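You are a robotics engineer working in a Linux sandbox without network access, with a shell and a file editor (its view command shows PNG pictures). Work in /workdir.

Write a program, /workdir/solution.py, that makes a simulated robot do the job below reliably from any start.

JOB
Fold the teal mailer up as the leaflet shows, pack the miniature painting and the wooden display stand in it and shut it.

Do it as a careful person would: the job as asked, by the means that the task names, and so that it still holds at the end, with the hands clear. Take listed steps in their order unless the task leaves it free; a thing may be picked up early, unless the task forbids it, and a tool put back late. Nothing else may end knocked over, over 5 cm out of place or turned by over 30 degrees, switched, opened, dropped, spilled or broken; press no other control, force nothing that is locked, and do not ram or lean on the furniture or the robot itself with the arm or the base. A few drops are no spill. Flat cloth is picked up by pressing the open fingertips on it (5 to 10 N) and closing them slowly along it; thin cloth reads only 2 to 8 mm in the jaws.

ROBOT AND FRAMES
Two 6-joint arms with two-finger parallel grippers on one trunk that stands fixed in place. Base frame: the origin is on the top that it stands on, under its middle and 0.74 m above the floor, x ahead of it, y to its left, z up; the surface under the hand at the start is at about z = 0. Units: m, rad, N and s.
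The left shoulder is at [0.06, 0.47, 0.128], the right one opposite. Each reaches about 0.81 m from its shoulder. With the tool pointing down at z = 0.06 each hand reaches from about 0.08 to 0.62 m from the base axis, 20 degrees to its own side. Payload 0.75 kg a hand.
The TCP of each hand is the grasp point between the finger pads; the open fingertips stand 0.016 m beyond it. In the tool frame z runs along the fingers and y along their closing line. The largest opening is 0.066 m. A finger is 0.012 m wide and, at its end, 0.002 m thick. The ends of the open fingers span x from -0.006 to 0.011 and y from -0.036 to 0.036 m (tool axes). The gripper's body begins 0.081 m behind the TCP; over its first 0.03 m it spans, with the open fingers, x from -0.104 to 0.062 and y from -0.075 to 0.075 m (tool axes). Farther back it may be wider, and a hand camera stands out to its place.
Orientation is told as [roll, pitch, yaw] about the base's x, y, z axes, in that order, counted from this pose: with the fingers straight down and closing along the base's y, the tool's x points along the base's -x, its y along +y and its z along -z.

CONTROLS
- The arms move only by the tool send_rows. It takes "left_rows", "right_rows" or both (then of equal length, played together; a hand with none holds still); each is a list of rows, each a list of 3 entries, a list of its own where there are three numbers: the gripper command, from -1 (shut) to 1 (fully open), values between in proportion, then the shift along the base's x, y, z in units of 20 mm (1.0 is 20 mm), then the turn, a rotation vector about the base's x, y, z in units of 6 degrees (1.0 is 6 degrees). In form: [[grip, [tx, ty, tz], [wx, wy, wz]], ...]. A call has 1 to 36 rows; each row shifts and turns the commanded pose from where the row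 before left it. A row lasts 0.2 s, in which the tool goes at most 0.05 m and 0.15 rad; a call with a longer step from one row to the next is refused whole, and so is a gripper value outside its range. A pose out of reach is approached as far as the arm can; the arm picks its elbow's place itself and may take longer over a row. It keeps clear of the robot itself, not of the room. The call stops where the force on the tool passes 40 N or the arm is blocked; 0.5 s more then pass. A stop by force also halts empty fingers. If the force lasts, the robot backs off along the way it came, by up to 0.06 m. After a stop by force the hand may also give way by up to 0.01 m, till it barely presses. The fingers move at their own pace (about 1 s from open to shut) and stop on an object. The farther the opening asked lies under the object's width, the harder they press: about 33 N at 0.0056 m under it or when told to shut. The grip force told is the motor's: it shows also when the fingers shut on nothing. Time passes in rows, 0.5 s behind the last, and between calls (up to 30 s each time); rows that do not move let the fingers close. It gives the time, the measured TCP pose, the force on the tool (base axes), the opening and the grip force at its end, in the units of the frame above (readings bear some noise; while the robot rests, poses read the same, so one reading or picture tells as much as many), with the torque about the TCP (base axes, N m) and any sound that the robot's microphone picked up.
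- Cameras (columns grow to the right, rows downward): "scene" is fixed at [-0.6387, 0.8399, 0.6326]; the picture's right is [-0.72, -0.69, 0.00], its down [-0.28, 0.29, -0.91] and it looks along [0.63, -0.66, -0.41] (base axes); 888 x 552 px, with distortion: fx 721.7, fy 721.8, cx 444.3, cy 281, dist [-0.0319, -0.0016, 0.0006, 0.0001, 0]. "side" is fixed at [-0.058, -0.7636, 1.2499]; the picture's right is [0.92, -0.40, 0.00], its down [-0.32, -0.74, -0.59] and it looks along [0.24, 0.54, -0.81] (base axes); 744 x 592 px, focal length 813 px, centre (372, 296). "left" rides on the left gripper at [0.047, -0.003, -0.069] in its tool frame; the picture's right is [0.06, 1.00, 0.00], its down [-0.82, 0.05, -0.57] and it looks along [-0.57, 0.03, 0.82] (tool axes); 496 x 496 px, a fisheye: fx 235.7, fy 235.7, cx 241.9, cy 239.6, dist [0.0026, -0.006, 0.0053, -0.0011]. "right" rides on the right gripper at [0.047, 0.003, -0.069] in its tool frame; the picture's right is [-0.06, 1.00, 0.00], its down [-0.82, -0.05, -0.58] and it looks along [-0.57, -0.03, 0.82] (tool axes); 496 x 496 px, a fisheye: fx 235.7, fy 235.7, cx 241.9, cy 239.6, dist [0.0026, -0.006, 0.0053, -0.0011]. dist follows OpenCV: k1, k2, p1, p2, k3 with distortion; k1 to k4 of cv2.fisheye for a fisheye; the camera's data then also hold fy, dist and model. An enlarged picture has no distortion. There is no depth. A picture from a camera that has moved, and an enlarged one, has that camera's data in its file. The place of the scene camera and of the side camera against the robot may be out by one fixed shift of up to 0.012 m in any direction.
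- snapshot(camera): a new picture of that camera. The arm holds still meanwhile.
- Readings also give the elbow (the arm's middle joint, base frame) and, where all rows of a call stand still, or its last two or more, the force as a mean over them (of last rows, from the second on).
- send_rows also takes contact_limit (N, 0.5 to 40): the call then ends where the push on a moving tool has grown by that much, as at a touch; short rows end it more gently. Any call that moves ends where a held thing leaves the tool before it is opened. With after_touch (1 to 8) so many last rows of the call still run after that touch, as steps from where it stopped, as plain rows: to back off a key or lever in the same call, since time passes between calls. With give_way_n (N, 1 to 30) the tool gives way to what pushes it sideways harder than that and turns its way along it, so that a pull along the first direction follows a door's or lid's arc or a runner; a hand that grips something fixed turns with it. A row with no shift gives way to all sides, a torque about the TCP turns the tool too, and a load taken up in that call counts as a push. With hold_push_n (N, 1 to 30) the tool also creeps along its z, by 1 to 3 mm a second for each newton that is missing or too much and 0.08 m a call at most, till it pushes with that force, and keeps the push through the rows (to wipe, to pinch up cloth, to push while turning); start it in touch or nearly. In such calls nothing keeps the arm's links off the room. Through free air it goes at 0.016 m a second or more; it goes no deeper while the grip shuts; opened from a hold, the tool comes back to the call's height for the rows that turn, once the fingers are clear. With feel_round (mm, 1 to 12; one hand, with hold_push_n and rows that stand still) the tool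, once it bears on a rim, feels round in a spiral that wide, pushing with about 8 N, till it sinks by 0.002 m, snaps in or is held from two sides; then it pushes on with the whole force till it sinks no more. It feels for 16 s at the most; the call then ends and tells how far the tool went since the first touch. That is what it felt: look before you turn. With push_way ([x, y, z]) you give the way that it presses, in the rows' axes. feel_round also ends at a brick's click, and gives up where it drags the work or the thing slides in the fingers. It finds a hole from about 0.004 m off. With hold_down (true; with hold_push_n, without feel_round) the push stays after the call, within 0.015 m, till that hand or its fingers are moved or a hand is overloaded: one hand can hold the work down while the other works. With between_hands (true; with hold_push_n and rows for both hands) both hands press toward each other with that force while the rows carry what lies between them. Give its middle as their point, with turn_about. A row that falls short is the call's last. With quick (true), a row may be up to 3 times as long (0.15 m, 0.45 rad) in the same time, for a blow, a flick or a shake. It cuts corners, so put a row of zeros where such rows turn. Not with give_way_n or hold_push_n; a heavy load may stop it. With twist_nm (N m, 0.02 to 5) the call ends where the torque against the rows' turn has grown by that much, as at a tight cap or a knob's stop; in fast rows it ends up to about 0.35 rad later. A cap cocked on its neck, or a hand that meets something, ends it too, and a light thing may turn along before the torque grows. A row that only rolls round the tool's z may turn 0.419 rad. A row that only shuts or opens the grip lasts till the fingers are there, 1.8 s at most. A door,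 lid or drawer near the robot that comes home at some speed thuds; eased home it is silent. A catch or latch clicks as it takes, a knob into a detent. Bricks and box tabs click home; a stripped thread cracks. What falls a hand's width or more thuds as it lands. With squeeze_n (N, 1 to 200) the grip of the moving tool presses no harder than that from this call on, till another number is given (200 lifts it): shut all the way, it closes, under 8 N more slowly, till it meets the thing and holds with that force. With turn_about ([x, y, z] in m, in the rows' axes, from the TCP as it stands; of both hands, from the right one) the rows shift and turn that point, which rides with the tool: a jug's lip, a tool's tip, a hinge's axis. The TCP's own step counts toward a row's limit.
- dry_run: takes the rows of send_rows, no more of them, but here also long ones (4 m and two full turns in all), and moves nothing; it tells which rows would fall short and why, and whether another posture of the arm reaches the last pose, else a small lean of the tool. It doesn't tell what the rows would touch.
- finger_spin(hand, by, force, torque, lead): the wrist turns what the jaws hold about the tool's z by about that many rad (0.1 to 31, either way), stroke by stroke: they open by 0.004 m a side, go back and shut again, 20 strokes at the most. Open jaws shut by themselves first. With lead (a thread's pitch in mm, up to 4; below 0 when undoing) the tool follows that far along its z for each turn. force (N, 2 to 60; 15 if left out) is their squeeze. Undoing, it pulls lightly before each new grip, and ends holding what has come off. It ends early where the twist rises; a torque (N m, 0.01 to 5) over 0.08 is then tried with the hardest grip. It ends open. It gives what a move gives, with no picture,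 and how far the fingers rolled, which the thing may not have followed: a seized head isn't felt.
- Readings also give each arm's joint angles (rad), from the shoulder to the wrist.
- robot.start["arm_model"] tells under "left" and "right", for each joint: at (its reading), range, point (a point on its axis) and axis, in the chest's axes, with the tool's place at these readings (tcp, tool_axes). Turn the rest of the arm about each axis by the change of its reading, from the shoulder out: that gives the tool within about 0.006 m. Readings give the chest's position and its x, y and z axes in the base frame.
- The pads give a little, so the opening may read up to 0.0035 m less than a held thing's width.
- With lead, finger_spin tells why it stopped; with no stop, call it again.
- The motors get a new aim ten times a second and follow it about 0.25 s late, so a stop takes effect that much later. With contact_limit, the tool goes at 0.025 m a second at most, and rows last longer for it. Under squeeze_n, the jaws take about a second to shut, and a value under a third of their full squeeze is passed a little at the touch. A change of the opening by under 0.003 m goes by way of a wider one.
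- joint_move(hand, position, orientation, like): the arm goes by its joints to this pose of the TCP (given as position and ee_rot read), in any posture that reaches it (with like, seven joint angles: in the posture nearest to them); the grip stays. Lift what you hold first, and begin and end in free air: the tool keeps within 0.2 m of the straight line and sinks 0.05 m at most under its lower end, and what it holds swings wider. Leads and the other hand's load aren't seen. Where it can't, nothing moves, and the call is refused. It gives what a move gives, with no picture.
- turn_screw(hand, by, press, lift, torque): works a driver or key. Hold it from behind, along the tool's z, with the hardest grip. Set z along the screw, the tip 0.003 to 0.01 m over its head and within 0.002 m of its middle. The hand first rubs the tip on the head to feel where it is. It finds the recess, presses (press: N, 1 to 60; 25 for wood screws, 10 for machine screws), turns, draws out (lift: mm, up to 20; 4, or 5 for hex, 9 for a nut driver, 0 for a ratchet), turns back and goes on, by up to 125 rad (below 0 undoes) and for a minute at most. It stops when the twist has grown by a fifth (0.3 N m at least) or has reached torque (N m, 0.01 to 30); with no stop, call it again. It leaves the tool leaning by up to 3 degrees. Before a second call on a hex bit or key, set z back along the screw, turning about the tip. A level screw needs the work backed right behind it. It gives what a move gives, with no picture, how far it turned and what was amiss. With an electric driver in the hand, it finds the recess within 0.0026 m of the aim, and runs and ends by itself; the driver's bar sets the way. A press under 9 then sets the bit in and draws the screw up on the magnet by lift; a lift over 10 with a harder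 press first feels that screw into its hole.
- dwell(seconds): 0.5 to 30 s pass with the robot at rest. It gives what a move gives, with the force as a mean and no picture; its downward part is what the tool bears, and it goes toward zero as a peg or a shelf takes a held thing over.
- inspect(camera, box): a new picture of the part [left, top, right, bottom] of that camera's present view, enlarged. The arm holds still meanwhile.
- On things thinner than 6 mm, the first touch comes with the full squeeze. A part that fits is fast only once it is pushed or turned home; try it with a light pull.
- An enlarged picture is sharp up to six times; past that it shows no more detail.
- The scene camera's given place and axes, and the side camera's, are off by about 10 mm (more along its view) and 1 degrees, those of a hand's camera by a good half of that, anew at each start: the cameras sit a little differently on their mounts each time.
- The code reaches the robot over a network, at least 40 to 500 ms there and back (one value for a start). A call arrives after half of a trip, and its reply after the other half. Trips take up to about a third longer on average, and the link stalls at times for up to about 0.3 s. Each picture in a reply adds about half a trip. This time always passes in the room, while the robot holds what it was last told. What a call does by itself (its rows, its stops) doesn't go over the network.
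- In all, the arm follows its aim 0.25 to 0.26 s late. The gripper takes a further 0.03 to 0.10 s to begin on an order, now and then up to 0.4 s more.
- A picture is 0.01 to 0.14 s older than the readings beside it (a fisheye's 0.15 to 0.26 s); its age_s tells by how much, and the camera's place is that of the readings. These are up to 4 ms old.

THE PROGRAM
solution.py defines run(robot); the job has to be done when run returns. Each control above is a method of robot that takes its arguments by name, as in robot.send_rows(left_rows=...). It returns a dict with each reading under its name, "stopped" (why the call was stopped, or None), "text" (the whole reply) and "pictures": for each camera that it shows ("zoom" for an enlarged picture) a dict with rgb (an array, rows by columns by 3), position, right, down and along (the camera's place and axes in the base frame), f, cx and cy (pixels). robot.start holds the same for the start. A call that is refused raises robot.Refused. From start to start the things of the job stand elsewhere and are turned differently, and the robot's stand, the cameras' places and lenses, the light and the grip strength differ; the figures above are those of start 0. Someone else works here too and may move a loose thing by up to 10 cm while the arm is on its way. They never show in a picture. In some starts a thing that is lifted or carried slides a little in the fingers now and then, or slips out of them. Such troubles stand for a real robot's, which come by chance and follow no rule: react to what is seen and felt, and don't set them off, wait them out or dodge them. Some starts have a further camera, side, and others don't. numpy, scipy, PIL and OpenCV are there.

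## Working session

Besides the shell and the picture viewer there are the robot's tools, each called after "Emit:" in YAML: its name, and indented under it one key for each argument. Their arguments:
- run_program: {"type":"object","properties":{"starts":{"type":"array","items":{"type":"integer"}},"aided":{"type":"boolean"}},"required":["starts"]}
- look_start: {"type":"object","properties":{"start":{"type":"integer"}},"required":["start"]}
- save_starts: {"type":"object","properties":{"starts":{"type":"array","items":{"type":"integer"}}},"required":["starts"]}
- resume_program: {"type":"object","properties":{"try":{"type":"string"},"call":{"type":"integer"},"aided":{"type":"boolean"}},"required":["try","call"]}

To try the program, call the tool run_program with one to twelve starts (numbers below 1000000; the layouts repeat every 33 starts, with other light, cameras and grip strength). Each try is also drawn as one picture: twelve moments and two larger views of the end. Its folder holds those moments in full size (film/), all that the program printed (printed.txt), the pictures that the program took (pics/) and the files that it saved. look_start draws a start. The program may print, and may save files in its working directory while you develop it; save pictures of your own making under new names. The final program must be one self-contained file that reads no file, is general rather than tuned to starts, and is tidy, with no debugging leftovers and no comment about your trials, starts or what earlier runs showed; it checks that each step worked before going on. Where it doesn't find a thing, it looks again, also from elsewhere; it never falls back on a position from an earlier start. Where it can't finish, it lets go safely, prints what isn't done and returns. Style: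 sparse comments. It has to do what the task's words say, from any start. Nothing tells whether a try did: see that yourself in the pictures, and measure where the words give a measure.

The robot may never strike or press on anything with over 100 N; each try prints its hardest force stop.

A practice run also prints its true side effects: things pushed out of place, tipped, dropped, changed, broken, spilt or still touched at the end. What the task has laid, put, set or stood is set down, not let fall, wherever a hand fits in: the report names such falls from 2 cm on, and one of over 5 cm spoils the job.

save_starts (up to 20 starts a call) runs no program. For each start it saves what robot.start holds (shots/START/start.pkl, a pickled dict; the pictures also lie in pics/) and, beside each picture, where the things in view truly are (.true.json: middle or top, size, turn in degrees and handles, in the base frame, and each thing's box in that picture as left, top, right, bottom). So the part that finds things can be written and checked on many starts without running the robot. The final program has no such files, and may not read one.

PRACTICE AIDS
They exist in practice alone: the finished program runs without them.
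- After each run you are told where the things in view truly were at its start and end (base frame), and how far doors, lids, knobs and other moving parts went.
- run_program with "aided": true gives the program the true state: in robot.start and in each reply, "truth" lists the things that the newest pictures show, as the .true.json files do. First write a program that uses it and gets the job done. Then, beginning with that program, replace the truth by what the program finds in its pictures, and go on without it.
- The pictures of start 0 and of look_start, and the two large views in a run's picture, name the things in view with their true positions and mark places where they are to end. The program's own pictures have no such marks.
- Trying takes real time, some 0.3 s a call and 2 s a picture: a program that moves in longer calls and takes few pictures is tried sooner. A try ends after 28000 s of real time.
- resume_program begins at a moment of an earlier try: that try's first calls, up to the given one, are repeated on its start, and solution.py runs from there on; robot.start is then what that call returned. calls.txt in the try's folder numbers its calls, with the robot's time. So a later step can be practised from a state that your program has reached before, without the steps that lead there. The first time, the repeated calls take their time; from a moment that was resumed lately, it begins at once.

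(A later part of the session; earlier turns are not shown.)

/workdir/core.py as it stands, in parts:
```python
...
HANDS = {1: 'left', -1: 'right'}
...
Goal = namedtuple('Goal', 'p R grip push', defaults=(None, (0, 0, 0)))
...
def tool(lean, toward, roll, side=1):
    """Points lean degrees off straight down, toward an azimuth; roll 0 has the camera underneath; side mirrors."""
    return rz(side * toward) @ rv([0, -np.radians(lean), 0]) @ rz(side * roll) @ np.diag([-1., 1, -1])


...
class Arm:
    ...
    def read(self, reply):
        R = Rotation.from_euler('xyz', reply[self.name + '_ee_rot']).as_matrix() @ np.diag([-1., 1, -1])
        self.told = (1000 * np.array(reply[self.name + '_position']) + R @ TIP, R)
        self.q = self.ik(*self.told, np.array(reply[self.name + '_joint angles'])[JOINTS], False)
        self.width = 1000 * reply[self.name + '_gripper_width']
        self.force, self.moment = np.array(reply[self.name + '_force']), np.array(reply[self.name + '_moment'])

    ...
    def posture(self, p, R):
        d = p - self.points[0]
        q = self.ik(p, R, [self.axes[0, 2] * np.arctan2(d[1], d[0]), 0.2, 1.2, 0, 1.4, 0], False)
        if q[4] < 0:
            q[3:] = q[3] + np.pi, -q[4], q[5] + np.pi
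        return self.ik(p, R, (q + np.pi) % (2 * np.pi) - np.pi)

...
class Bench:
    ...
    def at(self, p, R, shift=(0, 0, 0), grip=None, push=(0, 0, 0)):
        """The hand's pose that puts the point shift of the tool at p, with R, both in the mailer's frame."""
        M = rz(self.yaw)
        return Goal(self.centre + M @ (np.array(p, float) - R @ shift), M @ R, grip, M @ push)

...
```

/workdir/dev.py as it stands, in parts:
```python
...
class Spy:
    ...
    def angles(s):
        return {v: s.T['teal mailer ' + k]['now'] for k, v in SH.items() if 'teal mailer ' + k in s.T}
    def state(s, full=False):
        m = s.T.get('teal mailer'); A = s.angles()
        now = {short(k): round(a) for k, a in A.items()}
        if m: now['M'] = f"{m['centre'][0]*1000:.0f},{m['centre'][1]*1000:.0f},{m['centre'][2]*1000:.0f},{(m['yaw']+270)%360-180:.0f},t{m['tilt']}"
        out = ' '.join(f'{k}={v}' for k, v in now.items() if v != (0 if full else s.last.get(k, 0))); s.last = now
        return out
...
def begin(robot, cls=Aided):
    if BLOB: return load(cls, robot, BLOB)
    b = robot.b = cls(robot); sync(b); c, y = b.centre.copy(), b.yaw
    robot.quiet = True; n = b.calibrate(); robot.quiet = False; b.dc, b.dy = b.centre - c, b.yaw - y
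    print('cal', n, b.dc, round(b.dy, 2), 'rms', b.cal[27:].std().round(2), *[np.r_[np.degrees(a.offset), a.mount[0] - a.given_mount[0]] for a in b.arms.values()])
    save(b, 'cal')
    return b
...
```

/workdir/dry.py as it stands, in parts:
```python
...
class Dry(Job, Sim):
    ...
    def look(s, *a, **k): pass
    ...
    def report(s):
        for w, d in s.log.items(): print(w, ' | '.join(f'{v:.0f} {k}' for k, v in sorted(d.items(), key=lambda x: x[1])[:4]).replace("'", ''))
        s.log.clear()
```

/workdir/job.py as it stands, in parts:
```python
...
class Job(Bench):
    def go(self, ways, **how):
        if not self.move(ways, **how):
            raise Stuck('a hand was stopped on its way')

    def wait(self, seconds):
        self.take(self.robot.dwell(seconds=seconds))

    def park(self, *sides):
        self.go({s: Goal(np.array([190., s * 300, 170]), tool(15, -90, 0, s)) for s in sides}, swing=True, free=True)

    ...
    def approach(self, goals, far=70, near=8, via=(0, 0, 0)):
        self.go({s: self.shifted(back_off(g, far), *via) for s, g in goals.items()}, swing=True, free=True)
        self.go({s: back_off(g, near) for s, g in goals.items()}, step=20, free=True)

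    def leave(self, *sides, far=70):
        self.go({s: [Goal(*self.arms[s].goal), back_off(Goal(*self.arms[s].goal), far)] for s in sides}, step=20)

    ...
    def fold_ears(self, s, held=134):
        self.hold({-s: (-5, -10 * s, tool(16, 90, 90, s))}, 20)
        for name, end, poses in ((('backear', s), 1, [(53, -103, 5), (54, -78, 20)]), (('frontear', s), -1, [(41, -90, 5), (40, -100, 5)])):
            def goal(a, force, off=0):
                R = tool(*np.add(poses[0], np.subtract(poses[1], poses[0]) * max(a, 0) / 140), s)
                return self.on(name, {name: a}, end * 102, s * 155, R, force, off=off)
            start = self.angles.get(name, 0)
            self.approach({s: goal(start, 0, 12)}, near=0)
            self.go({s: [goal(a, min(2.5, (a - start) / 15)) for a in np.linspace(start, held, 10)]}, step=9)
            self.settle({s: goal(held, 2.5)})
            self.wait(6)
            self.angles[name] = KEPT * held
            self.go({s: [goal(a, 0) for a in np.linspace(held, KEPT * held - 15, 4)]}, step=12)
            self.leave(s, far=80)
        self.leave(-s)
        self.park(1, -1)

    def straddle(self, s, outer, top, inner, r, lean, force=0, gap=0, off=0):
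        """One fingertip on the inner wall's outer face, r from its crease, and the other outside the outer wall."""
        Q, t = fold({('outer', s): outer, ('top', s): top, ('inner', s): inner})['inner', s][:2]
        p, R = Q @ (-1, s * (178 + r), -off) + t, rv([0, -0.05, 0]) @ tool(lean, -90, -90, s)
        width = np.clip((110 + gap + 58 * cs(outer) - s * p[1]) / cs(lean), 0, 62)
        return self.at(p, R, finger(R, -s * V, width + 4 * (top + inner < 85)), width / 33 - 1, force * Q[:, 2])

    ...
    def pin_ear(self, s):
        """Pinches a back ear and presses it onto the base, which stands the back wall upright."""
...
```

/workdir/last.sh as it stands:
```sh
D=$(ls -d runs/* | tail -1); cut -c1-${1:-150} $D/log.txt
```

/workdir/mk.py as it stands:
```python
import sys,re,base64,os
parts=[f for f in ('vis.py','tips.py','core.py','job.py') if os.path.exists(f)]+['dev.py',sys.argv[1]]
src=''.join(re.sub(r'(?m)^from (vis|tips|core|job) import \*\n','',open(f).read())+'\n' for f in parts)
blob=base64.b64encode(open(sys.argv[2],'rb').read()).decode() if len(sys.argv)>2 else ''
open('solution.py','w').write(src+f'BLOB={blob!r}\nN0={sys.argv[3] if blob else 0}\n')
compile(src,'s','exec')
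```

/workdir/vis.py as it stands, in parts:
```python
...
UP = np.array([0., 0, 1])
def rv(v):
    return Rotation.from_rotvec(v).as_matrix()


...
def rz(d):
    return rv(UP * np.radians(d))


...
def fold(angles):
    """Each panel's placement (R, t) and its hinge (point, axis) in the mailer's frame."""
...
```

Emit:
resume_program:
  try: "053_start23"
  call: 154
  aided: true

```text
start 23: the program ran to its end; ended at 448 s after 33 calls; force stops 0; side effects: mailer right back ear is still touched; mailer left inner is still touched; mailer left dust is still touched; picture: runs/056_start23/film.png
truly, at the start (base frame, m): teal mailer middle [0.217, 0.042, 0.002], turned -84.0 degrees; miniature painting middle [0.35, 0.441, 0.008], turned 47.0 degrees; teal mailer inside top [0.221, 0.042, 0.003], turned -84.0 degrees; wooden display stand middle [0.066, -0.298, 0.008], turned -8.0 degrees; teal mailer right back ear middle [0.326, -0.083, 0.002], turned to 0.0 degrees (shut 90.0, open 0.0); teal mailer right lid wing middle [0.423, -0.059, 0.002], turned to 0.0 degrees (shut 90.0, open 0.0); teal mailer right outer wall middle [0.23, -0.098, 0.002], turned to 0.0 degrees (shut 90.0, open 0.0); teal mailer right wall top middle [0.233, -0.132, 0.002], turned to 0.0 degrees (shut 90.0, open 0.0); teal mailer back wall middle [0.314, 0.051, 0.002], turned to -0.0 degrees (shut 90.0, open 0.0); teal mailer right inner wall middle [0.237, -0.166, 0.002], turned to 0.0 degrees (shut 90.0, open 0.0); orange colour block middle [0.338, -0.24, 0.008], turned -7.0 degrees; teal mailer lid middle [0.41, 0.06, 0.002], turned to -0.0 degrees (shut 90.0, open 0.0); teal mailer right front ear middle [0.133, -0.102, 0.002], turned to -0.0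 degrees (shut 90.0, open 0.0); teal mailer left back ear middle [0.3, 0.185, 0.002], turned to 0.0 degrees (shut 90.0, open 0.0); teal mailer tuck flap middle [0.503, 0.069, 0.002], turned to -0.0 degrees (shut 90.0, open 0.0); teal mailer left outer wall middle [0.203, 0.181, 0.002], turned to 0.0 degrees (shut 90.0, open 0.0)
truly, at the end (base frame, m): teal mailer middle [0.246, 0.001, 0.002], turned -88.0 degrees; miniature painting middle [0.35, 0.441, 0.008], turned 47.0 degrees; teal mailer inside top [0.25, 0.001, 0.003], turned -88.0 degrees; wooden display stand middle [0.066, -0.298, 0.008], turned -8.0 degrees; teal mailer left outer wall middle [0.242, 0.11, 0.033], turned to 89.3 degrees (shut 90.0, open 0.0); teal mailer left inner wall middle [0.243, 0.095, 0.037], turned to 99.1 degrees (shut 90.0, open 0.0); teal mailer right back ear middle [0.286, -0.108, 0.031], turned to 79.5 degrees (shut 90.0, open 0.0); teal mailer left wall top middle [0.242, 0.107, 0.066], turned to 65.8 degrees (shut 90.0, open 0.0); teal mailer left front ear middle [0.202, 0.105, 0.035], turned to 89.5 degrees (shut 90.0, open 0.0); teal mailer right outer wall middle [0.251, -0.139, 0.002], turned to 0.0 degrees (shut 90.0, open 0.0); teal mailer left back ear middle [0.278, 0.107, 0.031], turned to 89.6 degrees (shut 90.0, open 0.0); teal mailer right front ear middle [0.209, -0.111, 0.035], turned to 78.5 degrees (shut 90.0, open 0.0); teal mailer right wall top middle [0.252, -0.174, 0.002], turned to -0.0 degrees (shut 90.0, open 0.0); teal mailer right inner wall middle [0.253, -0.208, 0.002], turned to -0.0 degrees (shut 90.0, open 0.0); teal mailer left lid wing middle [0.286, 0.093, 0.131], turned to 106.3 degrees (shut 90.0, open 0.0); teal mailer right lid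 wing middle [0.316, -0.117, 0.131], turned to 0.0 degrees (shut 90.0, open 0.0)
truly, parts that move: teal mailer right back ear turns from 90 (shut) to 0 (open) degrees: 0 at the start, 0 to 81.6 on the way, 79.5 at the end; teal mailer right lid wing turns from 90 (shut) to 0 (open) degrees: 0 at the start, 0 to 0 on the way, 0 at the end; teal mailer right outer wall turns from 90 (shut) to 0 (open) degrees: 0 at the start, 0 to 0.4 on the way, 0 at the end; teal mailer right wall top turns from 90 (shut) to 0 (open) degrees: 0 at the start, 0 to 0 on the way, -0 at the end; teal mailer back wall turns from 90 (shut) to 0 (open) degrees: -0 at the start, -0 to 92 on the way, 92 at the end; teal mailer right inner wall turns from 90 (shut) to 0 (open) degrees: 0 at the start, 0 to 0 on the way, -0 at the end; teal mailer lid turns from 90 (shut) to 0 (open) degrees: -0 at the start, -0 to 0.3 on the way, 0.3 at the end; teal mailer right front ear turns from 90 (shut) to 0 (open) degrees: -0 at the start, -0 to 78.7 on the way, 78.5 at the end
```

```bash
cd /workdir && sh last.sh 200
```

```text
F=82 B=64 lfe=77 lbe=78 lw=21 rfe=79 rbe=79 M=241,7,2,4,t0
1 L[-24 243 63] e[1 1 -1] F[1 0 1] w40 R[-81 -47 93] e[-1 0 -1] F[0 -2 0] w33  
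2 L[-26 243 21] e[-1 1 1] F[1 0 2] w40 R[-71 -35 47] e[2 0 1] F[1 1 1] w33  
3 R[-72 -35 46] e[1 0 0] F[0 1 6] w2  
4 R[-72 -36 73] e[1 -1 -2] F[1 0 -3] w2 F=70 M=241,4,15,3,t11 
5 L[-24 213 20] e[1 0 0] F[-1 2 0] w40 M=241,5,15,3,t12 
6 R[-74 -36 46] e[-1 -1 0] F[-1 -1 26] w2 F=81 lo=5 lt=2 li=2 M=241,5,2,3,t0 
7 L[-24 207 43] e[1 0 -2] F[0 0 -4] w40 F=80 lo=12 lt=6 li=5 
8 L[-24 195 70] e[1 0 -2] F[2 1 -4] w40 lo=23 lt=8 li=7 
9 L[-23 176 94] e[1 0 -2] F[1 1 -4] w40 lo=38 
10 L[-23 152 113] e[1 0 -2] F[-1 4 -2] w40 lfe=80 lo=54 
11 L[-22 124 124] e[1 -1 -2] F[0 4 0] w40 lfe=85 lbe=79 lo=70 
12 L[-22 91 128] e[0 0 -3] F[-1 4 -1] w40 lfe=89 lbe=88 lo=88 lt=7 li=6 
13 dwell F=79 lbe=89 lo=89 lt=6
14 L[-24 234 88] e[0 -1 -1] F[2 -4 -2] w40 lfe=77 lbe=78 lo=45 lt=1 li=1 
15 R[-84 -54 118] e[0 0 0] F[0 1 -2] w36  
16 L[-31 293 169] e[1 -2 -1] F[0 0 -2] w40 R[-73 -303 170] e[0 0 0] F[2 3 1] w36  
SAVED raised call 170 F=79 B=64 lfe=77 lbe=78 lo=45 lt=1 li=1 lw=21 rfe=79 rbe=79 M=241,5,2,3,t0
17 R[14 -125 112] e[-1 -1 -1] F[0 -4 0] w36  
18 R[43 -113 45] e[1 0 1] F[1 1 2] w36  
19 R[42 -114 44] e[1 -1 -1] F[1 1 3] w2 rbe=78 M=242,5,2,2,t0 
20 R[24 -114 24] e[-2 -1 -6] F[-1 0 16] w2 B=92 rbe=79 
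SAVED pinned call 174 F=79 B=92 lfe=77 lbe=78 lo=45 lt=1 li=1 lw=21 rfe=79 rbe=79 M=242,5,2,2,t0
21 L[-3 245 65] e[-1 1 1] F[-1 -1 3] w0  
22 L[-1 219 55] e[0 0 0] F[-2 3 0] w0 lbe=88 
23 L[2 151 109] e[2 1 0] F[-2 7 0] w62 lfe=87 lbe=89 lo=81 lt=5 li=4 lw=69 
24 L[6 126 107] e[7 7 2] F[-5 19 10] w60 lfe=90 lbe=90 lo=90 li=3 lw=103 rbe=82 M=247,-2,2,2,t0 
25 L[5 95 90] e[5 0 2] F[0 6 3] w57 lfe=92 lt=34 li=14 lw=172 
26 L[4 86 74] e[5 -1 4] F[0 3 7] w54 lfe=93 lt=60 
27 L[2 86 53] e[3 0 1] F[0 1 4] w48 lfe=90 lo=87 lt=75 li=36 lw=120 rbe=81 M=247,-2,2,3,t0 
28 L[0 91 41] e[1 0 1] F[-1 2 4] w37 lfe=89 lo=88 lt=74 li=65 lw=110 
29 L[-1 96 35] e[0 0 1] F[-2 2 4] w28 lo=89 li=84 lw=111 
30 L[-1 98 28] e[0 -2 1] F[0 -4 4] w21 lfe=90 lt=75 li=96 lw=108 
SAVED rolled call 184 F=79 B=92 lfe=90 lbe=90 lo=89 lt=75 li=96 lw=108 rfe=79 rbe=81 M=247,-2,2,3,t0
31 L[-1 102 27] e[0 -3 2] F[1 -8 1] w8 lo=90 lt=67 li=113 lw=106 rbe=80 M=246,1,2,2,t0 
32 dwell rfe=78 rbe=79
33 L[-1 102 27] e[0 -3 2] F[-1 0 0] w30 lo=89 lt=66 li=99 rbe=80 
```

```bash
cd /workdir && python3 - <<'EOF'
s=open('job.py').read()
s=s.replace("p, R = Q @ (-1, s * (178 + r), -off) + t, rv([0, -0.05, 0]) @ tool(lean, -90, -90, s)","p, R = Q @ (-3, s * (178 + r), -off - 1) + t, rv([0, -0.22, 0]) @ tool(lean, -90, -90, s)")
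open('job.py','w').write(s)
EOF
cat > t23.py <<'EOF'
def roll(b, s):
    g = lambda *a, **k: b.straddle(s, *a, **k)
    b.approach({s: g(40, 0, 0, 30, 30, 0, 60, 26)}, 10, 0, (0, 20 * s, 0))
    for way in ([g(44, 0, 0, 26, 30, 1, 60, 8), g(60, 3, 3, 26, 30, 2, 60, 2), g(78, 5, 5, 26, 30, 2, 60)], [g(89, 15, 12, 25, 30, 5, 60)],
                [g(90, 40, 12, 24, 28, 5, 10)], [g(90, 65, 12, 23, 22, 4, 3)], [g(90, 80, 12, 22, 16, 4)], [g(90, 95, 12, 21, 10, 4)], [g(90, 108, 14, 20, 6, 5)]):
        b.go({s: way}, step=5)
    b.wait(6); save(b, 'trained')
    for way in ([g(90, 105, 30, 26, 3, 6)], [g(90, 98, 55, 32, 0, 5)], [g(90, 85, 80, 38, 0, 5)]):
        b.go({s: way}, step=5)
    save(b, 'rolled')
    last = b.at((-3, s * 105, 25), rv([0, -0.22, 0]) @ tool(0, -90, -90, s), grip=-1, push=-2 * UP)
    for w in (14, 11, 8, 0, 9, 12, 15):
        b.go({s: [last._replace(grip=w / 33 - 1)] * 3}); say(b)
    b.go({s: [last._replace(grip=-0.1)] * 4})
def main(robot):
    b = begin(robot); b.look(); print(robot.state(True))
    roll(b, 1)
EOF
cat > d6.py <<'EOF'
from dry import *
exec(open('t23.py').read())
def save(*a): pass
def say(*a): pass
class RB:
    def dwell(s, **k): return {'text': ''}
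b = Dry(241, 7, 4); b.robot = RB(); b.checking = False; b.park(1, -1)
b.angles = {'front': 82, 'back': 64, ('wing', 1): 21, **{(n, s): 78 for n in ('frontear', 'backear') for s in HANDS}}
b.angles['outer', 1] = 42; b.pin_ear(-1); b.angles['back'] = 90;  b.checking = True; roll(b, 1); b.report()
EOF
python3 d6.py; python3 mk.py t23.py runs/056_start23/pinned.pkl 174
```

```text
roll:3 -1 R tip-1 (backear, -1) | 5 R fin+1 (frontear, -1) | 9 R fish (wing, -1) | 11 L tip+1 (inner, 1)
roll:6 4 L fish (wing, 1) | 9 R fish (wing, -1)
roll:9 9 R fish (wing, -1)
roll:13 9 R fish (wing, -1)
roll:14 9 R fish (wing, -1)
```

Emit:
resume_program:
  try: "056_start23"
  call: 174
  aided: true

```text
start 23: the program ran to its end; ended at 436 s after 7 calls; force stops 1, the hardest at 40 N; side effects: cw orange was pushed out of place; mailer right back ear is still touched; mailer left inner is still touched; picture: runs/057_start23/film.png
truly, at the start (base frame, m): teal mailer middle [0.217, 0.042, 0.002], turned -84.0 degrees; miniature painting middle [0.35, 0.441, 0.008], turned 47.0 degrees; teal mailer inside top [0.221, 0.042, 0.003], turned -84.0 degrees; wooden display stand middle [0.066, -0.298, 0.008], turned -8.0 degrees; teal mailer right back ear middle [0.326, -0.083, 0.002], turned to 0.0 degrees (shut 90.0, open 0.0); teal mailer right lid wing middle [0.423, -0.059, 0.002], turned to 0.0 degrees (shut 90.0, open 0.0); teal mailer right outer wall middle [0.23, -0.098, 0.002], turned to 0.0 degrees (shut 90.0, open 0.0); teal mailer right wall top middle [0.233, -0.132, 0.002], turned to 0.0 degrees (shut 90.0, open 0.0); teal mailer back wall middle [0.314, 0.051, 0.002], turned to -0.0 degrees (shut 90.0, open 0.0); teal mailer right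 inner wall middle [0.237, -0.166, 0.002], turned to 0.0 degrees (shut 90.0, open 0.0); orange colour block middle [0.338, -0.24, 0.008], turned -7.0 degrees; teal mailer lid middle [0.41, 0.06, 0.002], turned to -0.0 degrees (shut 90.0, open 0.0); teal mailer right front ear middle [0.133, -0.102, 0.002], turned to -0.0 degrees (shut 90.0, open 0.0); teal mailer left back ear middle [0.3, 0.185, 0.002], turned to 0.0 degrees (shut 90.0, open 0.0); teal mailer tuck flap middle [0.503, 0.069, 0.002], turned to -0.0 degrees (shut 90.0, open 0.0); teal mailer left outer wall middle [0.203, 0.181, 0.002], turned to 0.0 degrees (shut 90.0, open 0.0)
truly, at the end (base frame, m): teal mailer middle [0.25, -0.015, 0.002], turned -85.0 degrees; miniature painting middle [0.35, 0.441, 0.008], turned 47.0 degrees; teal mailer inside top [0.254, -0.015, 0.003], turned -85.0 degrees; wooden display stand middle [0.066, -0.298, 0.008], turned -8.0 degrees; teal mailer right back ear middle [0.295, -0.118, 0.031], turned to 86.9 degrees (shut 90.0, open 0.0); teal mailer left wall top middle [0.24, 0.092, 0.068], turned to 4.4 degrees (shut 90.0, open 0.0); teal mailer left inner wall middle [0.24, 0.089, 0.102], turned to 1.2 degrees (shut 90.0, open 0.0); teal mailer right outer wall middle [0.263, -0.155, 0.002], turned to 0.1 degrees (shut 90.0, open 0.0); teal mailer left outer wall middle [0.24, 0.092, 0.033], turned to 90.2 degrees (shut 90.0, open 0.0); teal mailer right front ear middle [0.217, -0.13, 0.037], turned to 78.6 degrees (shut 90.0, open 0.0); teal mailer left back ear middle [0.276, 0.092, 0.031], turned to 90.3 degrees (shut 90.0, open 0.0); teal mailer left front ear middle [0.198, 0.085, 0.037], turned to 89.9 degrees (shut 90.0, open 0.0); teal mailer left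 lid wing middle [0.283, 0.086, 0.132], turned to 88.6 degrees (shut 90.0, open 0.0); teal mailer right wall top middle [0.266, -0.189, 0.002], turned to 0.0 degrees (shut 90.0, open 0.0); teal mailer right lid wing middle [0.327, -0.129, 0.131], turned to 0.0 degrees (shut 90.0, open 0.0); teal mailer right inner wall middle [0.269, -0.224, 0.002], turned to -0.0 degrees (shut 90.0, open 0.0)
truly, parts that move: teal mailer right back ear turns from 90 (shut) to 0 (open) degrees: 0 at the start, 0 to 86.9 on the way, 86.9 at the end; teal mailer right lid wing turns from 90 (shut) to 0 (open) degrees: 0 at the start, 0 to 0 on the way, 0 at the end; teal mailer right outer wall turns from 90 (shut) to 0 (open) degrees: 0 at the start, 0 to 1.2 on the way, 0.1 at the end; teal mailer right wall top turns from 90 (shut) to 0 (open) degrees: 0 at the start, 0 to 0 on the way, 0 at the end; teal mailer back wall turns from 90 (shut) to 0 (open) degrees: -0 at the start, -0 to 92 on the way, 92 at the end; teal mailer right inner wall turns from 90 (shut) to 0 (open) degrees: 0 at the start, 0 to 0 on the way, -0 at the end; teal mailer lid turns from 90 (shut) to 0 (open) degrees: -0 at the start, -0 to 0.3 on the way, 0.3 at the end; teal mailer right front ear turns from 90 (shut) to 0 (open) degrees: -0 at the start, -0 to 78.7 on the way, 78.6 at the end
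```

```bash
cd /workdir && sh last.sh 200
```

```text
F=79 B=92 lfe=77 lbe=78 lo=45 lt=1 li=1 lw=21 rfe=79 rbe=79 M=242,5,2,2,t0
1 L[-4 235 49] e[-1 0 1] F[1 0 2] w13  
2 L[-2 212 39] e[0 1 -1] F[-2 3 1] w13 lbe=88 
3 L[2 155 79] e[2 1 -1] F[-3 8 1] w61 lfe=87 lbe=89 lo=78 lt=2 lw=55 ro=1 M=242,5,4,2,t1 
4 L[3 132 76] e[2 4 -2] F[-4 17 6] w61 lfe=90 lbe=90 lo=90 lt=6 li=0 lw=91 rbe=80 ro=0 M=243,1,2,3,t0 
5 L[5 114 74] e[6 9 -2] F[-6 24 13] w36 lfe=91 lt=10 li=-4 rbe=84 M=246,-6,2,4,t0 
6 L[9 112 66] e[10 13 -2] F[-6 27 17] w38 lo=91 lt=13 li=-8 lw=90 rbe=85 M=249,-11,2,4,t0 
7 L[8 109 64] e[10 15 1] F[0 -2 0] w36 lfe=90 lo=90 lt=4 li=1 lw=89 rbe=87 M=250,-15,2,5,t0 stopped in row 2 (left hand): the force on the tool passed its limit at 40 
    ~~~~^^^^^^
  File "solution.py", line 806, in roll
    b.go({s: way}, step=5)
    ~~~~^^^^^^^^^^^^^^^^^^
  File "solution.py", line 558, in go
    raise Stuck('a hand was stopped on its way')
<run_path>.Stuck: a hand was stopped on its way
```

```bash
cd /workdir && cat >> t23.py <<'EOF'
def wing_back(b, s):
    wing = ('wing', s)
    def goal(a, lid):
        Q, t = fold({**b.angles, wing: a, 'lid': lid})[wing][:2]
        return b.at(Q @ (210, s * 140, 7) + t, tool(45, -10, 0, s), grip=-1)
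    b.approach({s: goal(45, 0)}, 40, 0)
    for a, lid in ((20, 0), (0, -6), (-25, -12)):
        b.go({s: goal(a, lid)}, step=8)
    b.wait(2)
    b.go({s: [goal(10, 0), goal(45, 0)]}, step=14); b.leave(s, far=40)
def main(robot):
    b = begin(robot); b.look(); print(robot.state(True))
    wing_back(b, 1); b.park(1); b.look(); save(b, 'wing')
    roll(b, 1)
EOF
sed -i 's/b.checking = True; roll(b, 1)/b.checking = True; wing_back(b, 1); b.park(1); b.angles["wing", 1] = 0; roll(b, 1)/' d6.py
python3 d6.py; python3 mk.py t23.py runs/056_start23/pinned.pkl 174
```

```text
wing_back:23 -1 R tip-1 (backear, -1) | 5 R fin+1 (frontear, -1) | 9 R fish (wing, -1)
wing_back:25 9 R fish (wing, -1) | 11 L rail tuck
wing_back:27 9 R fish (wing, -1)
<module>:9 -1 R tip-1 (backear, -1) | 5 R fin+1 (frontear, -1) | 9 R fish (wing, -1)
roll:3 -1 R tip-1 (backear, -1) | 5 R fin+1 (frontear, -1) | 9 R fish (wing, -1) | 11 L joint
roll:6 9 R fish (wing, -1)
roll:9 9 R fish (wing, -1)
roll:13 9 R fish (wing, -1)
roll:14 9 R fish (wing, -1)
```

Emit:
resume_program:
  try: "056_start23"
  call: 174
  aided: true

```text
start 23: the program ran to its end; ended at 458 s after 15 calls; force stops 0; side effects: mailer right back ear is still touched; mailer left inner is still touched; picture: runs/058_start23/film.png
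truly, at the start (base frame, m): teal mailer middle [0.217, 0.042, 0.002], turned -84.0 degrees; miniature painting middle [0.35, 0.441, 0.008], turned 47.0 degrees; teal mailer inside top [0.221, 0.042, 0.003], turned -84.0 degrees; wooden display stand middle [0.066, -0.298, 0.008], turned -8.0 degrees; teal mailer right back ear middle [0.326, -0.083, 0.002], turned to 0.0 degrees (shut 90.0, open 0.0); teal mailer right lid wing middle [0.423, -0.059, 0.002], turned to 0.0 degrees (shut 90.0, open 0.0); teal mailer right outer wall middle [0.23, -0.098, 0.002], turned to 0.0 degrees (shut 90.0, open 0.0); teal mailer right wall top middle [0.233, -0.132, 0.002], turned to 0.0 degrees (shut 90.0, open 0.0); teal mailer back wall middle [0.314, 0.051, 0.002], turned to -0.0 degrees (shut 90.0, open 0.0); teal mailer right inner wall middle [0.237, -0.166, 0.002], turned to 0.0 degrees (shut 90.0, open 0.0); orange colour block middle [0.338, -0.24, 0.008], turned -7.0 degrees; teal mailer lid middle [0.41, 0.06, 0.002], turned to -0.0 degrees (shut 90.0, open 0.0); teal mailer right front ear middle [0.133, -0.102, 0.002], turned to -0.0 degrees (shut 90.0, open 0.0); teal mailer left back ear middle [0.3, 0.185, 0.002], turned to 0.0 degrees (shut 90.0, open 0.0); teal mailer tuck flap middle [0.503, 0.069, 0.002], turned to -0.0 degrees (shut 90.0, open 0.0); teal mailer left outer wall middle [0.203, 0.181, 0.002], turned to 0.0 degrees (shut 90.0, open 0.0)
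truly, at the end (base frame, m): teal mailer middle [0.249, 0.009, 0.002], turned -91.0 degrees; miniature painting middle [0.35, 0.441, 0.008], turned 47.0 degrees; teal mailer inside top [0.253, 0.009, 0.003], turned -91.0 degrees; wooden display stand middle [0.066, -0.298, 0.008], turned -8.0 degrees; teal mailer left wall top middle [0.251, 0.114, 0.067], turned to 34.9 degrees (shut 90.0, open 0.0); teal mailer right back ear middle [0.283, -0.104, 0.031], turned to 75.5 degrees (shut 90.0, open 0.0); teal mailer left inner wall middle [0.25, 0.089, 0.09], turned to 14.2 degrees (shut 90.0, open 0.0); teal mailer right outer wall middle [0.246, -0.131, 0.002], turned to 0.1 degrees (shut 90.0, open 0.0); teal mailer left outer wall middle [0.251, 0.117, 0.033], turned to 90.4 degrees (shut 90.0, open 0.0); teal mailer right front ear middle [0.203, -0.101, 0.037], turned to 78.6 degrees (shut 90.0, open 0.0); teal mailer left front ear middle [0.208, 0.113, 0.037], turned to 92.0 degrees (shut 90.0, open 0.0); teal mailer right wall top middle [0.245, -0.166, 0.002], turned to 0.0 degrees (shut 90.0, open 0.0); teal mailer left back ear middle [0.286, 0.113, 0.031], turned to 90.0 degrees (shut 90.0, open 0.0); teal mailer left lid wing middle [0.321, 0.128, 0.131], turned to -6.4 degrees (shut 90.0, open 0.0); teal mailer right inner wall middle [0.244, -0.2, 0.002], turned to -0.0 degrees (shut 90.0, open 0.0); teal mailer right lid wing middle [0.313, -0.113, 0.131], turned to 0.0 degrees (shut 90.0, open 0.0)
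truly, parts that move: teal mailer right back ear turns from 90 (shut) to 0 (open) degrees: 0 at the start, 0 to 78.8 on the way, 75.5 at the end; teal mailer right lid wing turns from 90 (shut) to 0 (open) degrees: 0 at the start, 0 to 0 on the way, 0 at the end; teal mailer right outer wall turns from 90 (shut) to 0 (open) degrees: 0 at the start, 0 to 0.6 on the way, 0.1 at the end; teal mailer right wall top turns from 90 (shut) to 0 (open) degrees: 0 at the start, 0 to 0 on the way, 0 at the end; teal mailer back wall turns from 90 (shut) to 0 (open) degrees: -0 at the start, -0 to 92 on the way, 92 at the end; teal mailer right inner wall turns from 90 (shut) to 0 (open) degrees: 0 at the start, 0 to 0 on the way, -0 at the end; teal mailer lid turns from 90 (shut) to 0 (open) degrees: -0 at the start, -8.7 to 0.3 on the way, -1.3 at the end; teal mailer right front ear turns from 90 (shut) to 0 (open) degrees: -0 at the start, -0 to 78.7 on the way, 78.6 at the end
```

```bash
cd /workdir && sh last.sh 200
```

```text
F=79 B=92 lfe=77 lbe=78 lo=45 lt=1 li=1 lw=21 rfe=79 rbe=79 M=242,5,2,2,t0
1 L[-3 129 171] e[-2 0 -1] F[0 3 -1] w0  
2 L[27 124 145] e[0 0 1] F[-1 1 2] w0 lbe=88 
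3 L[41 134 143] e[-1 -1 -1] F[0 -5 0] w0 lw=19 
4 L[62 138 145] e[-2 -2 0] F[-2 0 -1] w0 Lid=-5 lw=0 M=242,6,2,2,t0 
5 L[89 136 141] e[-2 -2 0] F[-3 3 1] w0 Lid=-9 lw=-19 rbe=77 M=247,8,2,0,t0 
6 dwell Lid=-8 lw=-17 rbe=76 M=249,9,2,-1,t0
7 L[28 123 144] e[1 -1 0] F[0 5 -1] w0 lw=-3 
8 L[0 128 170] e[1 0 -2] F[0 0 -3] w0  
9 L[-42 296 170] e[1 0 0] F[2 -2 1] w0 Lid=-1 
SAVED wing call 183 F=79 B=92 Lid=-1 lfe=77 lbe=88 lo=45 lt=1 li=1 lw=-3 rfe=79 rbe=76 M=249,9,2,-1,t0
10 L[-6 233 52] e[0 0 0] F[0 0 1] w13  
11 L[-5 236 48] e[-1 0 0] F[-1 0 2] w13  
12 L[-2 211 40] e[0 1 1] F[-2 1 1] w13  
13 L[1 152 80] e[0 -2 1] F[-1 3 0] w62 lfe=87 lbe=89 lo=79 lt=2 li=2 M=249,9,2,-1,t1 
14 L[0 127 77] e[-1 -1 -1] F[0 5 1] w61 lfe=90 lbe=90 lo=90 lt=8 li=8 lw=-6 ro=1 M=249,9,3,-1,t1 
15 L[-1 106 73] e[0 1 -3] F[-4 9 5] w38 lfe=92 lt=34 li=14 ro=0 M=249,9,2,-1,t0 
           ~~~~~~~~~^^^^^^^^^^^^^
  File "solution.py", line 461, in move
    plans = {s: self.arms[s].plan(way if isinstance(way, list) else [way], step, swing) for s, way in ways.items()}
                ~~~~~~~~~~~~~~~~~^^^^^^^^^^^^^^^^^^^^^^^^^^^^^^^^^^^^^^^^^^^^^^^^^^^^^^
  File "solution.py", line 417, in plan
    raise Stuck(f'the {self.name} hand does not reach {p1.round()}')
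<run_path>.Stuck: the left hand does not reach [251. 108.  68.]
```

```bash
cd /workdir && cat > d7.py <<'EOF'
from dry import *
for pose in ((249,9,-1),(241,7,4)):
  b = Dry(*pose); a = b.arms[1]
  for args in ((40, 0, 0, 30, 30, 0, 60, 26),(60, 3, 3, 26, 30, 2, 60, 2),(89, 15, 12, 25, 30, 5, 60),(90, 40, 12, 24, 28, 5, 10),(90, 65, 12, 23, 22, 4, 3),(90, 95, 12, 21, 10, 4),(90, 85, 80, 38, 0, 5)):
    g = b.straddle(1, *args); q = a.posture(g.p, g.R); print(args, np.degrees(q).round())
EOF
python3 d7.py
```

```text
(40, 0, 0, 30, 30, 0, 60, 26) [  45.  -12.  147.   37.   20. -171.]
(60, 3, 3, 26, 30, 2, 60, 2) [  49.  -13.  140.   27.   25. -157.]
(89, 15, 12, 25, 30, 5, 60) [  56.   -7.  132.   18.   24. -142.]
(90, 40, 12, 24, 28, 5, 10) [  60.   -3.  127.   10.   26. -132.]
(90, 65, 12, 23, 22, 4, 3) [  63.    1.  122.   -0.   31. -120.]
(90, 95, 12, 21, 10, 4) [  67.    7.  113.  -10.   45. -109.]
(90, 85, 80, 38, 0, 5) [  69.   15.  108.  -15.   53. -103.]
(40, 0, 0, 30, 30, 0, 60, 26) [  53.  -16.  151.   27.   15. -150.]
(60, 3, 3, 26, 30, 2, 60, 2) [  57.  -16.  143.   12.   21. -132.]
(89, 15, 12, 25, 30, 5, 60) [  62.   -8.  134.    4.   22. -120.]
(90, 40, 12, 24, 28, 5, 10) [  65.   -4.  128.   -2.   25. -112.]
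(90, 65, 12, 23, 22, 4, 3) [  67.    0.  123.   -8.   32. -105.]
(90, 95, 12, 21, 10, 4) [ 70.   7. 114. -13.  47. -99.]
(90, 85, 80, 38, 0, 5) [ 72.  15. 108. -15.  55. -96.]
```

```bash
cd /workdir && python3 - <<'EOF'
s=open('t23.py').read()
a=s.index("    b.approach({s: g(40"); e=s.index("        b.go({s: way}, step=5)")
s=s[:a]+'''    b.approach({s: g(40, 0, 0, 58, 16, 0, 60, 22)}, 10, 0, (0, 20 * s, 0))
    for way in ([g(44, 0, 0, 56, 16, 1, 60, 4), g(60, 3, 3, 54, 16, 2, 60, 2), g(78, 5, 5, 48, 16, 2, 60), g(88, 8, 8, 30, 16, 2, 60)], [g(90, 18, 13, 25, 16, 5, 60)],
                [g(90, 40, 12, 24, 16, 5, 10)], [g(90, 65, 12, 23, 16, 4, 3)], [g(90, 80, 12, 22, 14, 4)], [g(90, 95, 12, 21, 10, 4)], [g(90, 108, 14, 20, 6, 5)]):
'''+s[e:]
s=s.replace("    wing_back(b, 1); b.park(1); b.look(); save(b, 'wing')\n","")
open('t23.py','w').write(s)
EOF
python3 d6.py; python3 mk.py t23.py runs/058_start23/wing.pkl 183
```

```text
wing_back:23 -1 R tip-1 (backear, -1) | 5 R fin+1 (frontear, -1) | 9 R fish (wing, -1)
wing_back:25 9 R fish (wing, -1) | 11 L rail tuck
wing_back:27 9 R fish (wing, -1)
<module>:9 -1 R tip-1 (backear, -1) | 5 R fin+1 (frontear, -1) | 9 R fish (wing, -1)
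roll:3 -1 R tip-1 (backear, -1) | 5 R fin+1 (frontear, -1) | 9 R fish (wing, -1)
roll:6 9 R fish (wing, -1)
roll:9 9 R fish (wing, -1)
roll:13 9 R fish (wing, -1)
roll:14 9 R fish (wing, -1)
```

Emit:
resume_program:
  try: "058_start23"
  call: 183
  aided: true

```text
start 23: the program ran to its end; ended at 482 s after 21 calls; force stops 0; side effects: mailer right back ear is still touched; mailer left inner is still touched; picture: runs/059_start23/film.png
truly, at the start (base frame, m): teal mailer middle [0.217, 0.042, 0.002], turned -84.0 degrees; miniature painting middle [0.35, 0.441, 0.008], turned 47.0 degrees; teal mailer inside top [0.221, 0.042, 0.003], turned -84.0 degrees; wooden display stand middle [0.066, -0.298, 0.008], turned -8.0 degrees; teal mailer right back ear middle [0.326, -0.083, 0.002], turned to 0.0 degrees (shut 90.0, open 0.0); teal mailer right lid wing middle [0.423, -0.059, 0.002], turned to 0.0 degrees (shut 90.0, open 0.0); teal mailer right outer wall middle [0.23, -0.098, 0.002], turned to 0.0 degrees (shut 90.0, open 0.0); teal mailer right wall top middle [0.233, -0.132, 0.002], turned to 0.0 degrees (shut 90.0, open 0.0); teal mailer back wall middle [0.314, 0.051, 0.002], turned to -0.0 degrees (shut 90.0, open 0.0); teal mailer right inner wall middle [0.237, -0.166, 0.002], turned to 0.0 degrees (shut 90.0, open 0.0); orange colour block middle [0.338, -0.24, 0.008], turned -7.0 degrees; teal mailer lid middle [0.41, 0.06, 0.002], turned to -0.0 degrees (shut 90.0, open 0.0); teal mailer right front ear middle [0.133, -0.102, 0.002], turned to -0.0 degrees (shut 90.0, open 0.0); teal mailer left back ear middle [0.3, 0.185, 0.002], turned to 0.0 degrees (shut 90.0, open 0.0); teal mailer tuck flap middle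 [0.503, 0.069, 0.002], turned to -0.0 degrees (shut 90.0, open 0.0); teal mailer left outer wall middle [0.203, 0.181, 0.002], turned to 0.0 degrees (shut 90.0, open 0.0)
truly, at the end (base frame, m): teal mailer middle [0.249, 0.009, 0.002], turned -91.0 degrees; miniature painting middle [0.35, 0.441, 0.008], turned 47.0 degrees; teal mailer inside top [0.253, 0.009, 0.004], turned -91.0 degrees; wooden display stand middle [0.066, -0.298, 0.008], turned -8.0 degrees; teal mailer left outer wall middle [0.251, 0.117, 0.034], turned to 89.4 degrees (shut 90.0, open 0.0); teal mailer left inner wall middle [0.25, 0.104, 0.039], turned to 105.5 degrees (shut 90.0, open 0.0); teal mailer right back ear middle [0.283, -0.105, 0.031], turned to 75.3 degrees (shut 90.0, open 0.0); teal mailer left front ear middle [0.21, 0.115, 0.036], turned to 89.5 degrees (shut 90.0, open 0.0); teal mailer left wall top middle [0.251, 0.114, 0.068], turned to 59.7 degrees (shut 90.0, open 0.0); teal mailer right outer wall middle [0.246, -0.131, 0.002], turned to 0.6 degrees (shut 90.0, open 0.0); teal mailer left back ear middle [0.286, 0.113, 0.032], turned to 89.6 degrees (shut 90.0, open 0.0); teal mailer right front ear middle [0.206, -0.101, 0.035], turned to 78.6 degrees (shut 90.0, open 0.0); teal mailer right wall top middle [0.245, -0.166, 0.002], turned to 0.0 degrees (shut 90.0, open 0.0); teal mailer right inner wall middle [0.244, -0.2, 0.002], turned to -0.0 degrees (shut 90.0, open 0.0); teal mailer right lid wing middle [0.311, -0.114, 0.131], turned to 0.0 degrees (shut 90.0, open 0.0); teal mailer front wall middle [0.178, 0.01, 0.033], turned to 83.4 degrees (shut 90.0, open 0.0)
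truly, parts that move: teal mailer right back ear turns from 90 (shut) to 0 (open) degrees: 0 at the start, 0 to 78.8 on the way, 75.3 at the end; teal mailer right lid wing turns from 90 (shut) to 0 (open) degrees: 0 at the start, 0 to 0 on the way, 0 at the end; teal mailer right outer wall turns from 90 (shut) to 0 (open) degrees: 0 at the start, 0 to 0.6 on the way, 0.6 at the end; teal mailer right wall top turns from 90 (shut) to 0 (open) degrees: 0 at the start, 0 to 0 on the way, 0 at the end; teal mailer back wall turns from 90 (shut) to 0 (open) degrees: -0 at the start, -0 to 92 on the way, 92 at the end; teal mailer right inner wall turns from 90 (shut) to 0 (open) degrees: 0 at the start, 0 to 0 on the way, -0 at the end; teal mailer lid turns from 90 (shut) to 0 (open) degrees: -0 at the start, -8.7 to 0.3 on the way, -1.3 at the end; teal mailer right front ear turns from 90 (shut) to 0 (open) degrees: -0 at the start, -0 to 78.7 on the way, 78.6 at the end
```

```bash
cd /workdir && sh last.sh 200
```

```text
F=79 B=92 Lid=-1 lfe=77 lbe=88 lo=45 lt=1 li=1 lw=-3 rfe=79 rbe=76 M=249,9,2,-1,t0
1 L[-5 247 74] e[0 0 0] F[1 0 2] w0  
2 L[-2 224 64] e[0 0 0] F[-1 1 1] w0  
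3 L[-1 134 94] e[0 -2 2] F[-1 3 2] w61 lfe=89 lbe=90 lo=89 lt=9 li=8 lw=-5 
4 L[-1 127 85] e[0 0 1] F[0 8 2] w61 lfe=90 lo=90 lt=18 li=13 lw=-6 rbe=75 
5 L[-2 107 79] e[0 2 -2] F[-3 10 4] w34 lfe=92 lt=38 li=15 rbe=76 
6 L[-1 101 70] e[1 2 0] F[-3 8 7] w34 lfe=95 lt=63 lw=-4 
7 L[-1 96 64] e[1 2 0] F[-1 5 6] w31 lt=66 li=30 
8 L[-1 95 60] e[2 0 3] F[-1 3 7] w30 lt=67 li=41 lw=-3 
9 L[-1 97 53] e[2 0 0] F[-1 1 6] w26 lfe=94 lt=63 li=69 
10 dwell lfe=93 lt=65 li=70
SAVED trained call 193 F=79 B=92 Lid=-1 lfe=93 lbe=90 lo=90 lt=65 li=70 lw=-3 rfe=79 rbe=76 M=249,9,2,-1,t0
11 L[-3 99 42] e[0 3 -4] F[0 1 2] w29 lfe=92 lt=64 li=84 
12 L[-2 99 35] e[1 2 -1] F[-1 1 3] w26 li=93 rbe=75 
13 L[-3 103 26] e[0 3 -3] F[0 -3 3] w21 F=83 lfe=91 li=104 
SAVED rolled call 196 F=83 B=92 Lid=-1 lfe=91 lbe=90 lo=90 lt=64 li=104 lw=-3 rfe=79 rbe=75 M=249,9,2,-1,t0
14 L[-3 104 24] e[0 -1 -1] F[2 -7 0] w14 lt=65 li=109 
15 L[-4 105 24] e[-1 0 -1] F[1 -6 -1] w11 lfe=90 li=113 
16 L[-4 106 24] e[-1 1 -1] F[1 -3 1] w9 li=115 
17 L[-4 106 24] e[-1 1 -1] F[2 -5 0] w8  
18 L[-5 105 24] e[-2 0 -1] F[0 0 -1] w10 lt=63 li=116 
19 L[-4 105 24] e[-1 0 -1] F[0 -2 0] w12 lt=62 li=114 ro=1 
20 L[-5 104 24] e[-2 -1 -1] F[1 -1 0] w15 li=112 
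21 L[-4 104 24] e[-1 -1 -1] F[-1 -1 0] w30 lo=89 lt=60 li=106 
```

```bash
cd /workdir && cat >> t23.py <<'EOF'
def main(robot):
    b = begin(robot); b.look(); print(robot.state(True))
    p, R = b.arms[-1].goal
    b.go({-1: Goal(b.arms[-1].pose[0] + rz(b.yaw) @ (2.5, 0, 4.5), rz(b.yaw) @ rv([0, 0.09, 0]) @ rz(-b.yaw) @ b.arms[-1].pose[1], -1)})
    robot.snapshot(camera='scene'); b.look()
    roll(b, 1)
EOF
sed -i "s/    b.wait(6); save(b, 'trained')/    b.wait(6); b.robot.snapshot(camera='scene'); save(b, 'trained')/" t23.py
python3 mk.py t23.py runs/058_start23/wing.pkl 183
```

```text
(no output)
```

Emit:
resume_program:
  try: "058_start23"
  call: 183
  aided: true

```text
start 23: the program ran to its end; ended at 483 s after 24 calls; force stops 0; side effects: cw orange was pushed out of place; mailer right back ear is still touched; mailer left inner is still touched; picture: runs/060_start23/film.png
truly, at the start (base frame, m): teal mailer middle [0.217, 0.042, 0.002], turned -84.0 degrees; miniature painting middle [0.35, 0.441, 0.008], turned 47.0 degrees; teal mailer inside top [0.221, 0.042, 0.003], turned -84.0 degrees; wooden display stand middle [0.066, -0.298, 0.008], turned -8.0 degrees; teal mailer right back ear middle [0.326, -0.083, 0.002], turned to 0.0 degrees (shut 90.0, open 0.0); teal mailer right lid wing middle [0.423, -0.059, 0.002], turned to 0.0 degrees (shut 90.0, open 0.0); teal mailer right outer wall middle [0.23, -0.098, 0.002], turned to 0.0 degrees (shut 90.0, open 0.0); teal mailer right wall top middle [0.233, -0.132, 0.002], turned to 0.0 degrees (shut 90.0, open 0.0); teal mailer back wall middle [0.314, 0.051, 0.002], turned to -0.0 degrees (shut 90.0, open 0.0); teal mailer right inner wall middle [0.237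, -0.166, 0.002], turned to 0.0 degrees (shut 90.0, open 0.0); orange colour block middle [0.338, -0.24, 0.008], turned -7.0 degrees; teal mailer lid middle [0.41, 0.06, 0.002], turned to -0.0 degrees (shut 90.0, open 0.0); teal mailer right front ear middle [0.133, -0.102, 0.002], turned to -0.0 degrees (shut 90.0, open 0.0); teal mailer left back ear middle [0.3, 0.185, 0.002], turned to 0.0 degrees (shut 90.0, open 0.0); teal mailer tuck flap middle [0.503, 0.069, 0.002], turned to -0.0 degrees (shut 90.0, open 0.0); teal mailer left outer wall middle [0.203, 0.181, 0.002], turned to 0.0 degrees (shut 90.0, open 0.0)
truly, at the end (base frame, m): teal mailer middle [0.246, 0.009, 0.002], turned -90.0 degrees; miniature painting middle [0.35, 0.441, 0.008], turned 47.0 degrees; teal mailer inside top [0.25, 0.009, 0.003], turned -90.0 degrees; wooden display stand middle [0.066, -0.298, 0.008], turned -8.0 degrees; teal mailer left inner wall middle [0.245, 0.099, 0.037], turned to 75.7 degrees (shut 90.0, open 0.0); teal mailer left outer wall middle [0.245, 0.118, 0.033], turned to 88.4 degrees (shut 90.0, open 0.0); teal mailer left wall top middle [0.245, 0.115, 0.065], turned to 81.8 degrees (shut 90.0, open 0.0); teal mailer right back ear middle [0.284, -0.103, 0.033], turned to 76.4 degrees (shut 90.0, open 0.0); teal mailer left front ear middle [0.207, 0.114, 0.034], turned to 89.4 degrees (shut 90.0, open 0.0); teal mailer left back ear middle [0.283, 0.114, 0.033], turned to 89.4 degrees (shut 90.0, open 0.0); teal mailer right outer wall middle [0.246, -0.131, 0.002], turned to 0.2 degrees (shut 90.0, open 0.0); teal mailer right front ear middle [0.207, -0.102, 0.034], turned to 78.4 degrees (shut 90.0, open 0.0); teal mailer right wall top middle [0.246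, -0.166, 0.002], turned to -0.0 degrees (shut 90.0, open 0.0); teal mailer right inner wall middle [0.246, -0.2, 0.002], turned to -0.0 degrees (shut 90.0, open 0.0); teal mailer right lid wing middle [0.319, -0.112, 0.131], turned to 0.0 degrees (shut 90.0, open 0.0); teal mailer left lid wing middle [0.319, 0.129, 0.131], turned to -2.8 degrees (shut 90.0, open 0.0)
truly, parts that move: teal mailer right back ear turns from 90 (shut) to 0 (open) degrees: 0 at the start, 0 to 84.2 on the way, 76.4 at the end; teal mailer right lid wing turns from 90 (shut) to 0 (open) degrees: 0 at the start, 0 to 0 on the way, 0 at the end; teal mailer right outer wall turns from 90 (shut) to 0 (open) degrees: 0 at the start, 0 to 0.3 on the way, 0.2 at the end; teal mailer right wall top turns from 90 (shut) to 0 (open) degrees: 0 at the start, 0 to 0 on the way, -0 at the end; teal mailer back wall turns from 90 (shut) to 0 (open) degrees: -0 at the start, -0 to 92 on the way, 87.9 at the end; teal mailer right inner wall turns from 90 (shut) to 0 (open) degrees: 0 at the start, 0 to 0 on the way, -0 at the end; teal mailer lid turns from 90 (shut) to 0 (open) degrees: -0 at the start, -1.3 to -0 on the way, -1.3 at the end; teal mailer right front ear turns from 90 (shut) to 0 (open) degrees: -0 at the start, -0 to 78.7 on the way, 78.4 at the end
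```

```bash
cd /workdir && sh last.sh 200
```

```text
F=79 B=92 Lid=-1 lfe=77 lbe=88 lo=45 lt=1 li=1 lw=-3 rfe=79 rbe=76 M=249,9,2,-1,t0
1 R[26 -117 27] e[-1 0 -1] F[-1 -4 1] w2 B=88 rbe=75 M=250,9,2,-1,t0 
3 L[-5 247 74] e[0 1 0] F[0 0 3] w0  
4 L[-3 223 64] e[-1 0 -1] F[-2 2 1] w0 lbe=85 
5 L[-1 136 93] e[0 -1 1] F[-2 5 0] w62 lfe=90 lbe=90 lo=90 lt=5 li=4 rbe=76 M=250,7,2,0,t0 
6 L[-2 125 86] e[-1 -2 1] F[-2 6 2] w61 lfe=91 lt=13 li=10 rbe=79 M=249,3,2,1,t0 
7 L[-2 107 79] e[0 2 -2] F[-2 9 3] w34 lt=14 li=9 rbe=84 M=247,-6,2,4,t0 
8 L[-1 99 72] e[1 0 2] F[-2 6 6] w34 lfe=93 lt=50 li=10 rfe=78 
9 L[-1 94 66] e[1 -1 2] F[-2 5 8] w31 lfe=96 lt=78 
10 L[-1 93 65] e[2 -3 8] F[-4 5 14] w29 lfe=97 lt=81 li=13 
11 L[-1 91 65] e[2 -6 12] F[-3 5 18] w27 lfe=96 lt=82 li=17 
12 dwell lfe=90 lt=100 li=22
SAVED trained call 196 F=79 B=88 Lid=-1 lfe=90 lbe=90 lo=90 lt=100 li=22 lw=-3 rfe=78 rbe=84 M=247,-6,2,4,t0
14 L[-1 99 44] e[2 3 -1] F[-1 3 4] w29 li=41 rbe=76 M=244,9,2,0,t0 
15 L[-1 100 35] e[2 3 -1] F[-1 1 3] w26 lt=99 li=55 rbe=75 M=244,10,2,0,t0 
16 L[0 101 32] e[3 1 3] F[-2 -4 13] w22 li=61 M=245,10,2,0,t0 
SAVED rolled call 199 F=79 B=88 Lid=-1 lfe=90 lbe=90 lo=90 lt=99 li=61 lw=-3 rfe=78 rbe=75 M=245,10,2,0,t0
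17 L[0 102 32] e[3 -3 7] F[2 -3 4] w18 lo=89 lt=89 li=75 rbe=76 
18 L[0 102 32] e[3 -3 7] F[1 -3 6] w18 lt=88 li=77 
19 L[0 103 32] e[3 -2 7] F[1 -3 6] w18 li=78 
20 L[0 103 32] e[3 -2 7] F[1 -2 6] w18 lt=87 
21 L[0 103 32] e[3 -2 7] F[-1 1 2] w16 lt=83 li=84 M=245,9,2,0,t0 
22 L[0 102 32] e[3 -3 7] F[1 0 3] w16 lt=82 li=86 
23 L[0 102 32] e[3 -3 7] F[0 2 0] w17  
24 L[0 102 33] e[3 -3 8] F[1 -1 0] w30 lfe=89 lbe=89 lo=88 li=76 M=246,9,2,0,t0 
```

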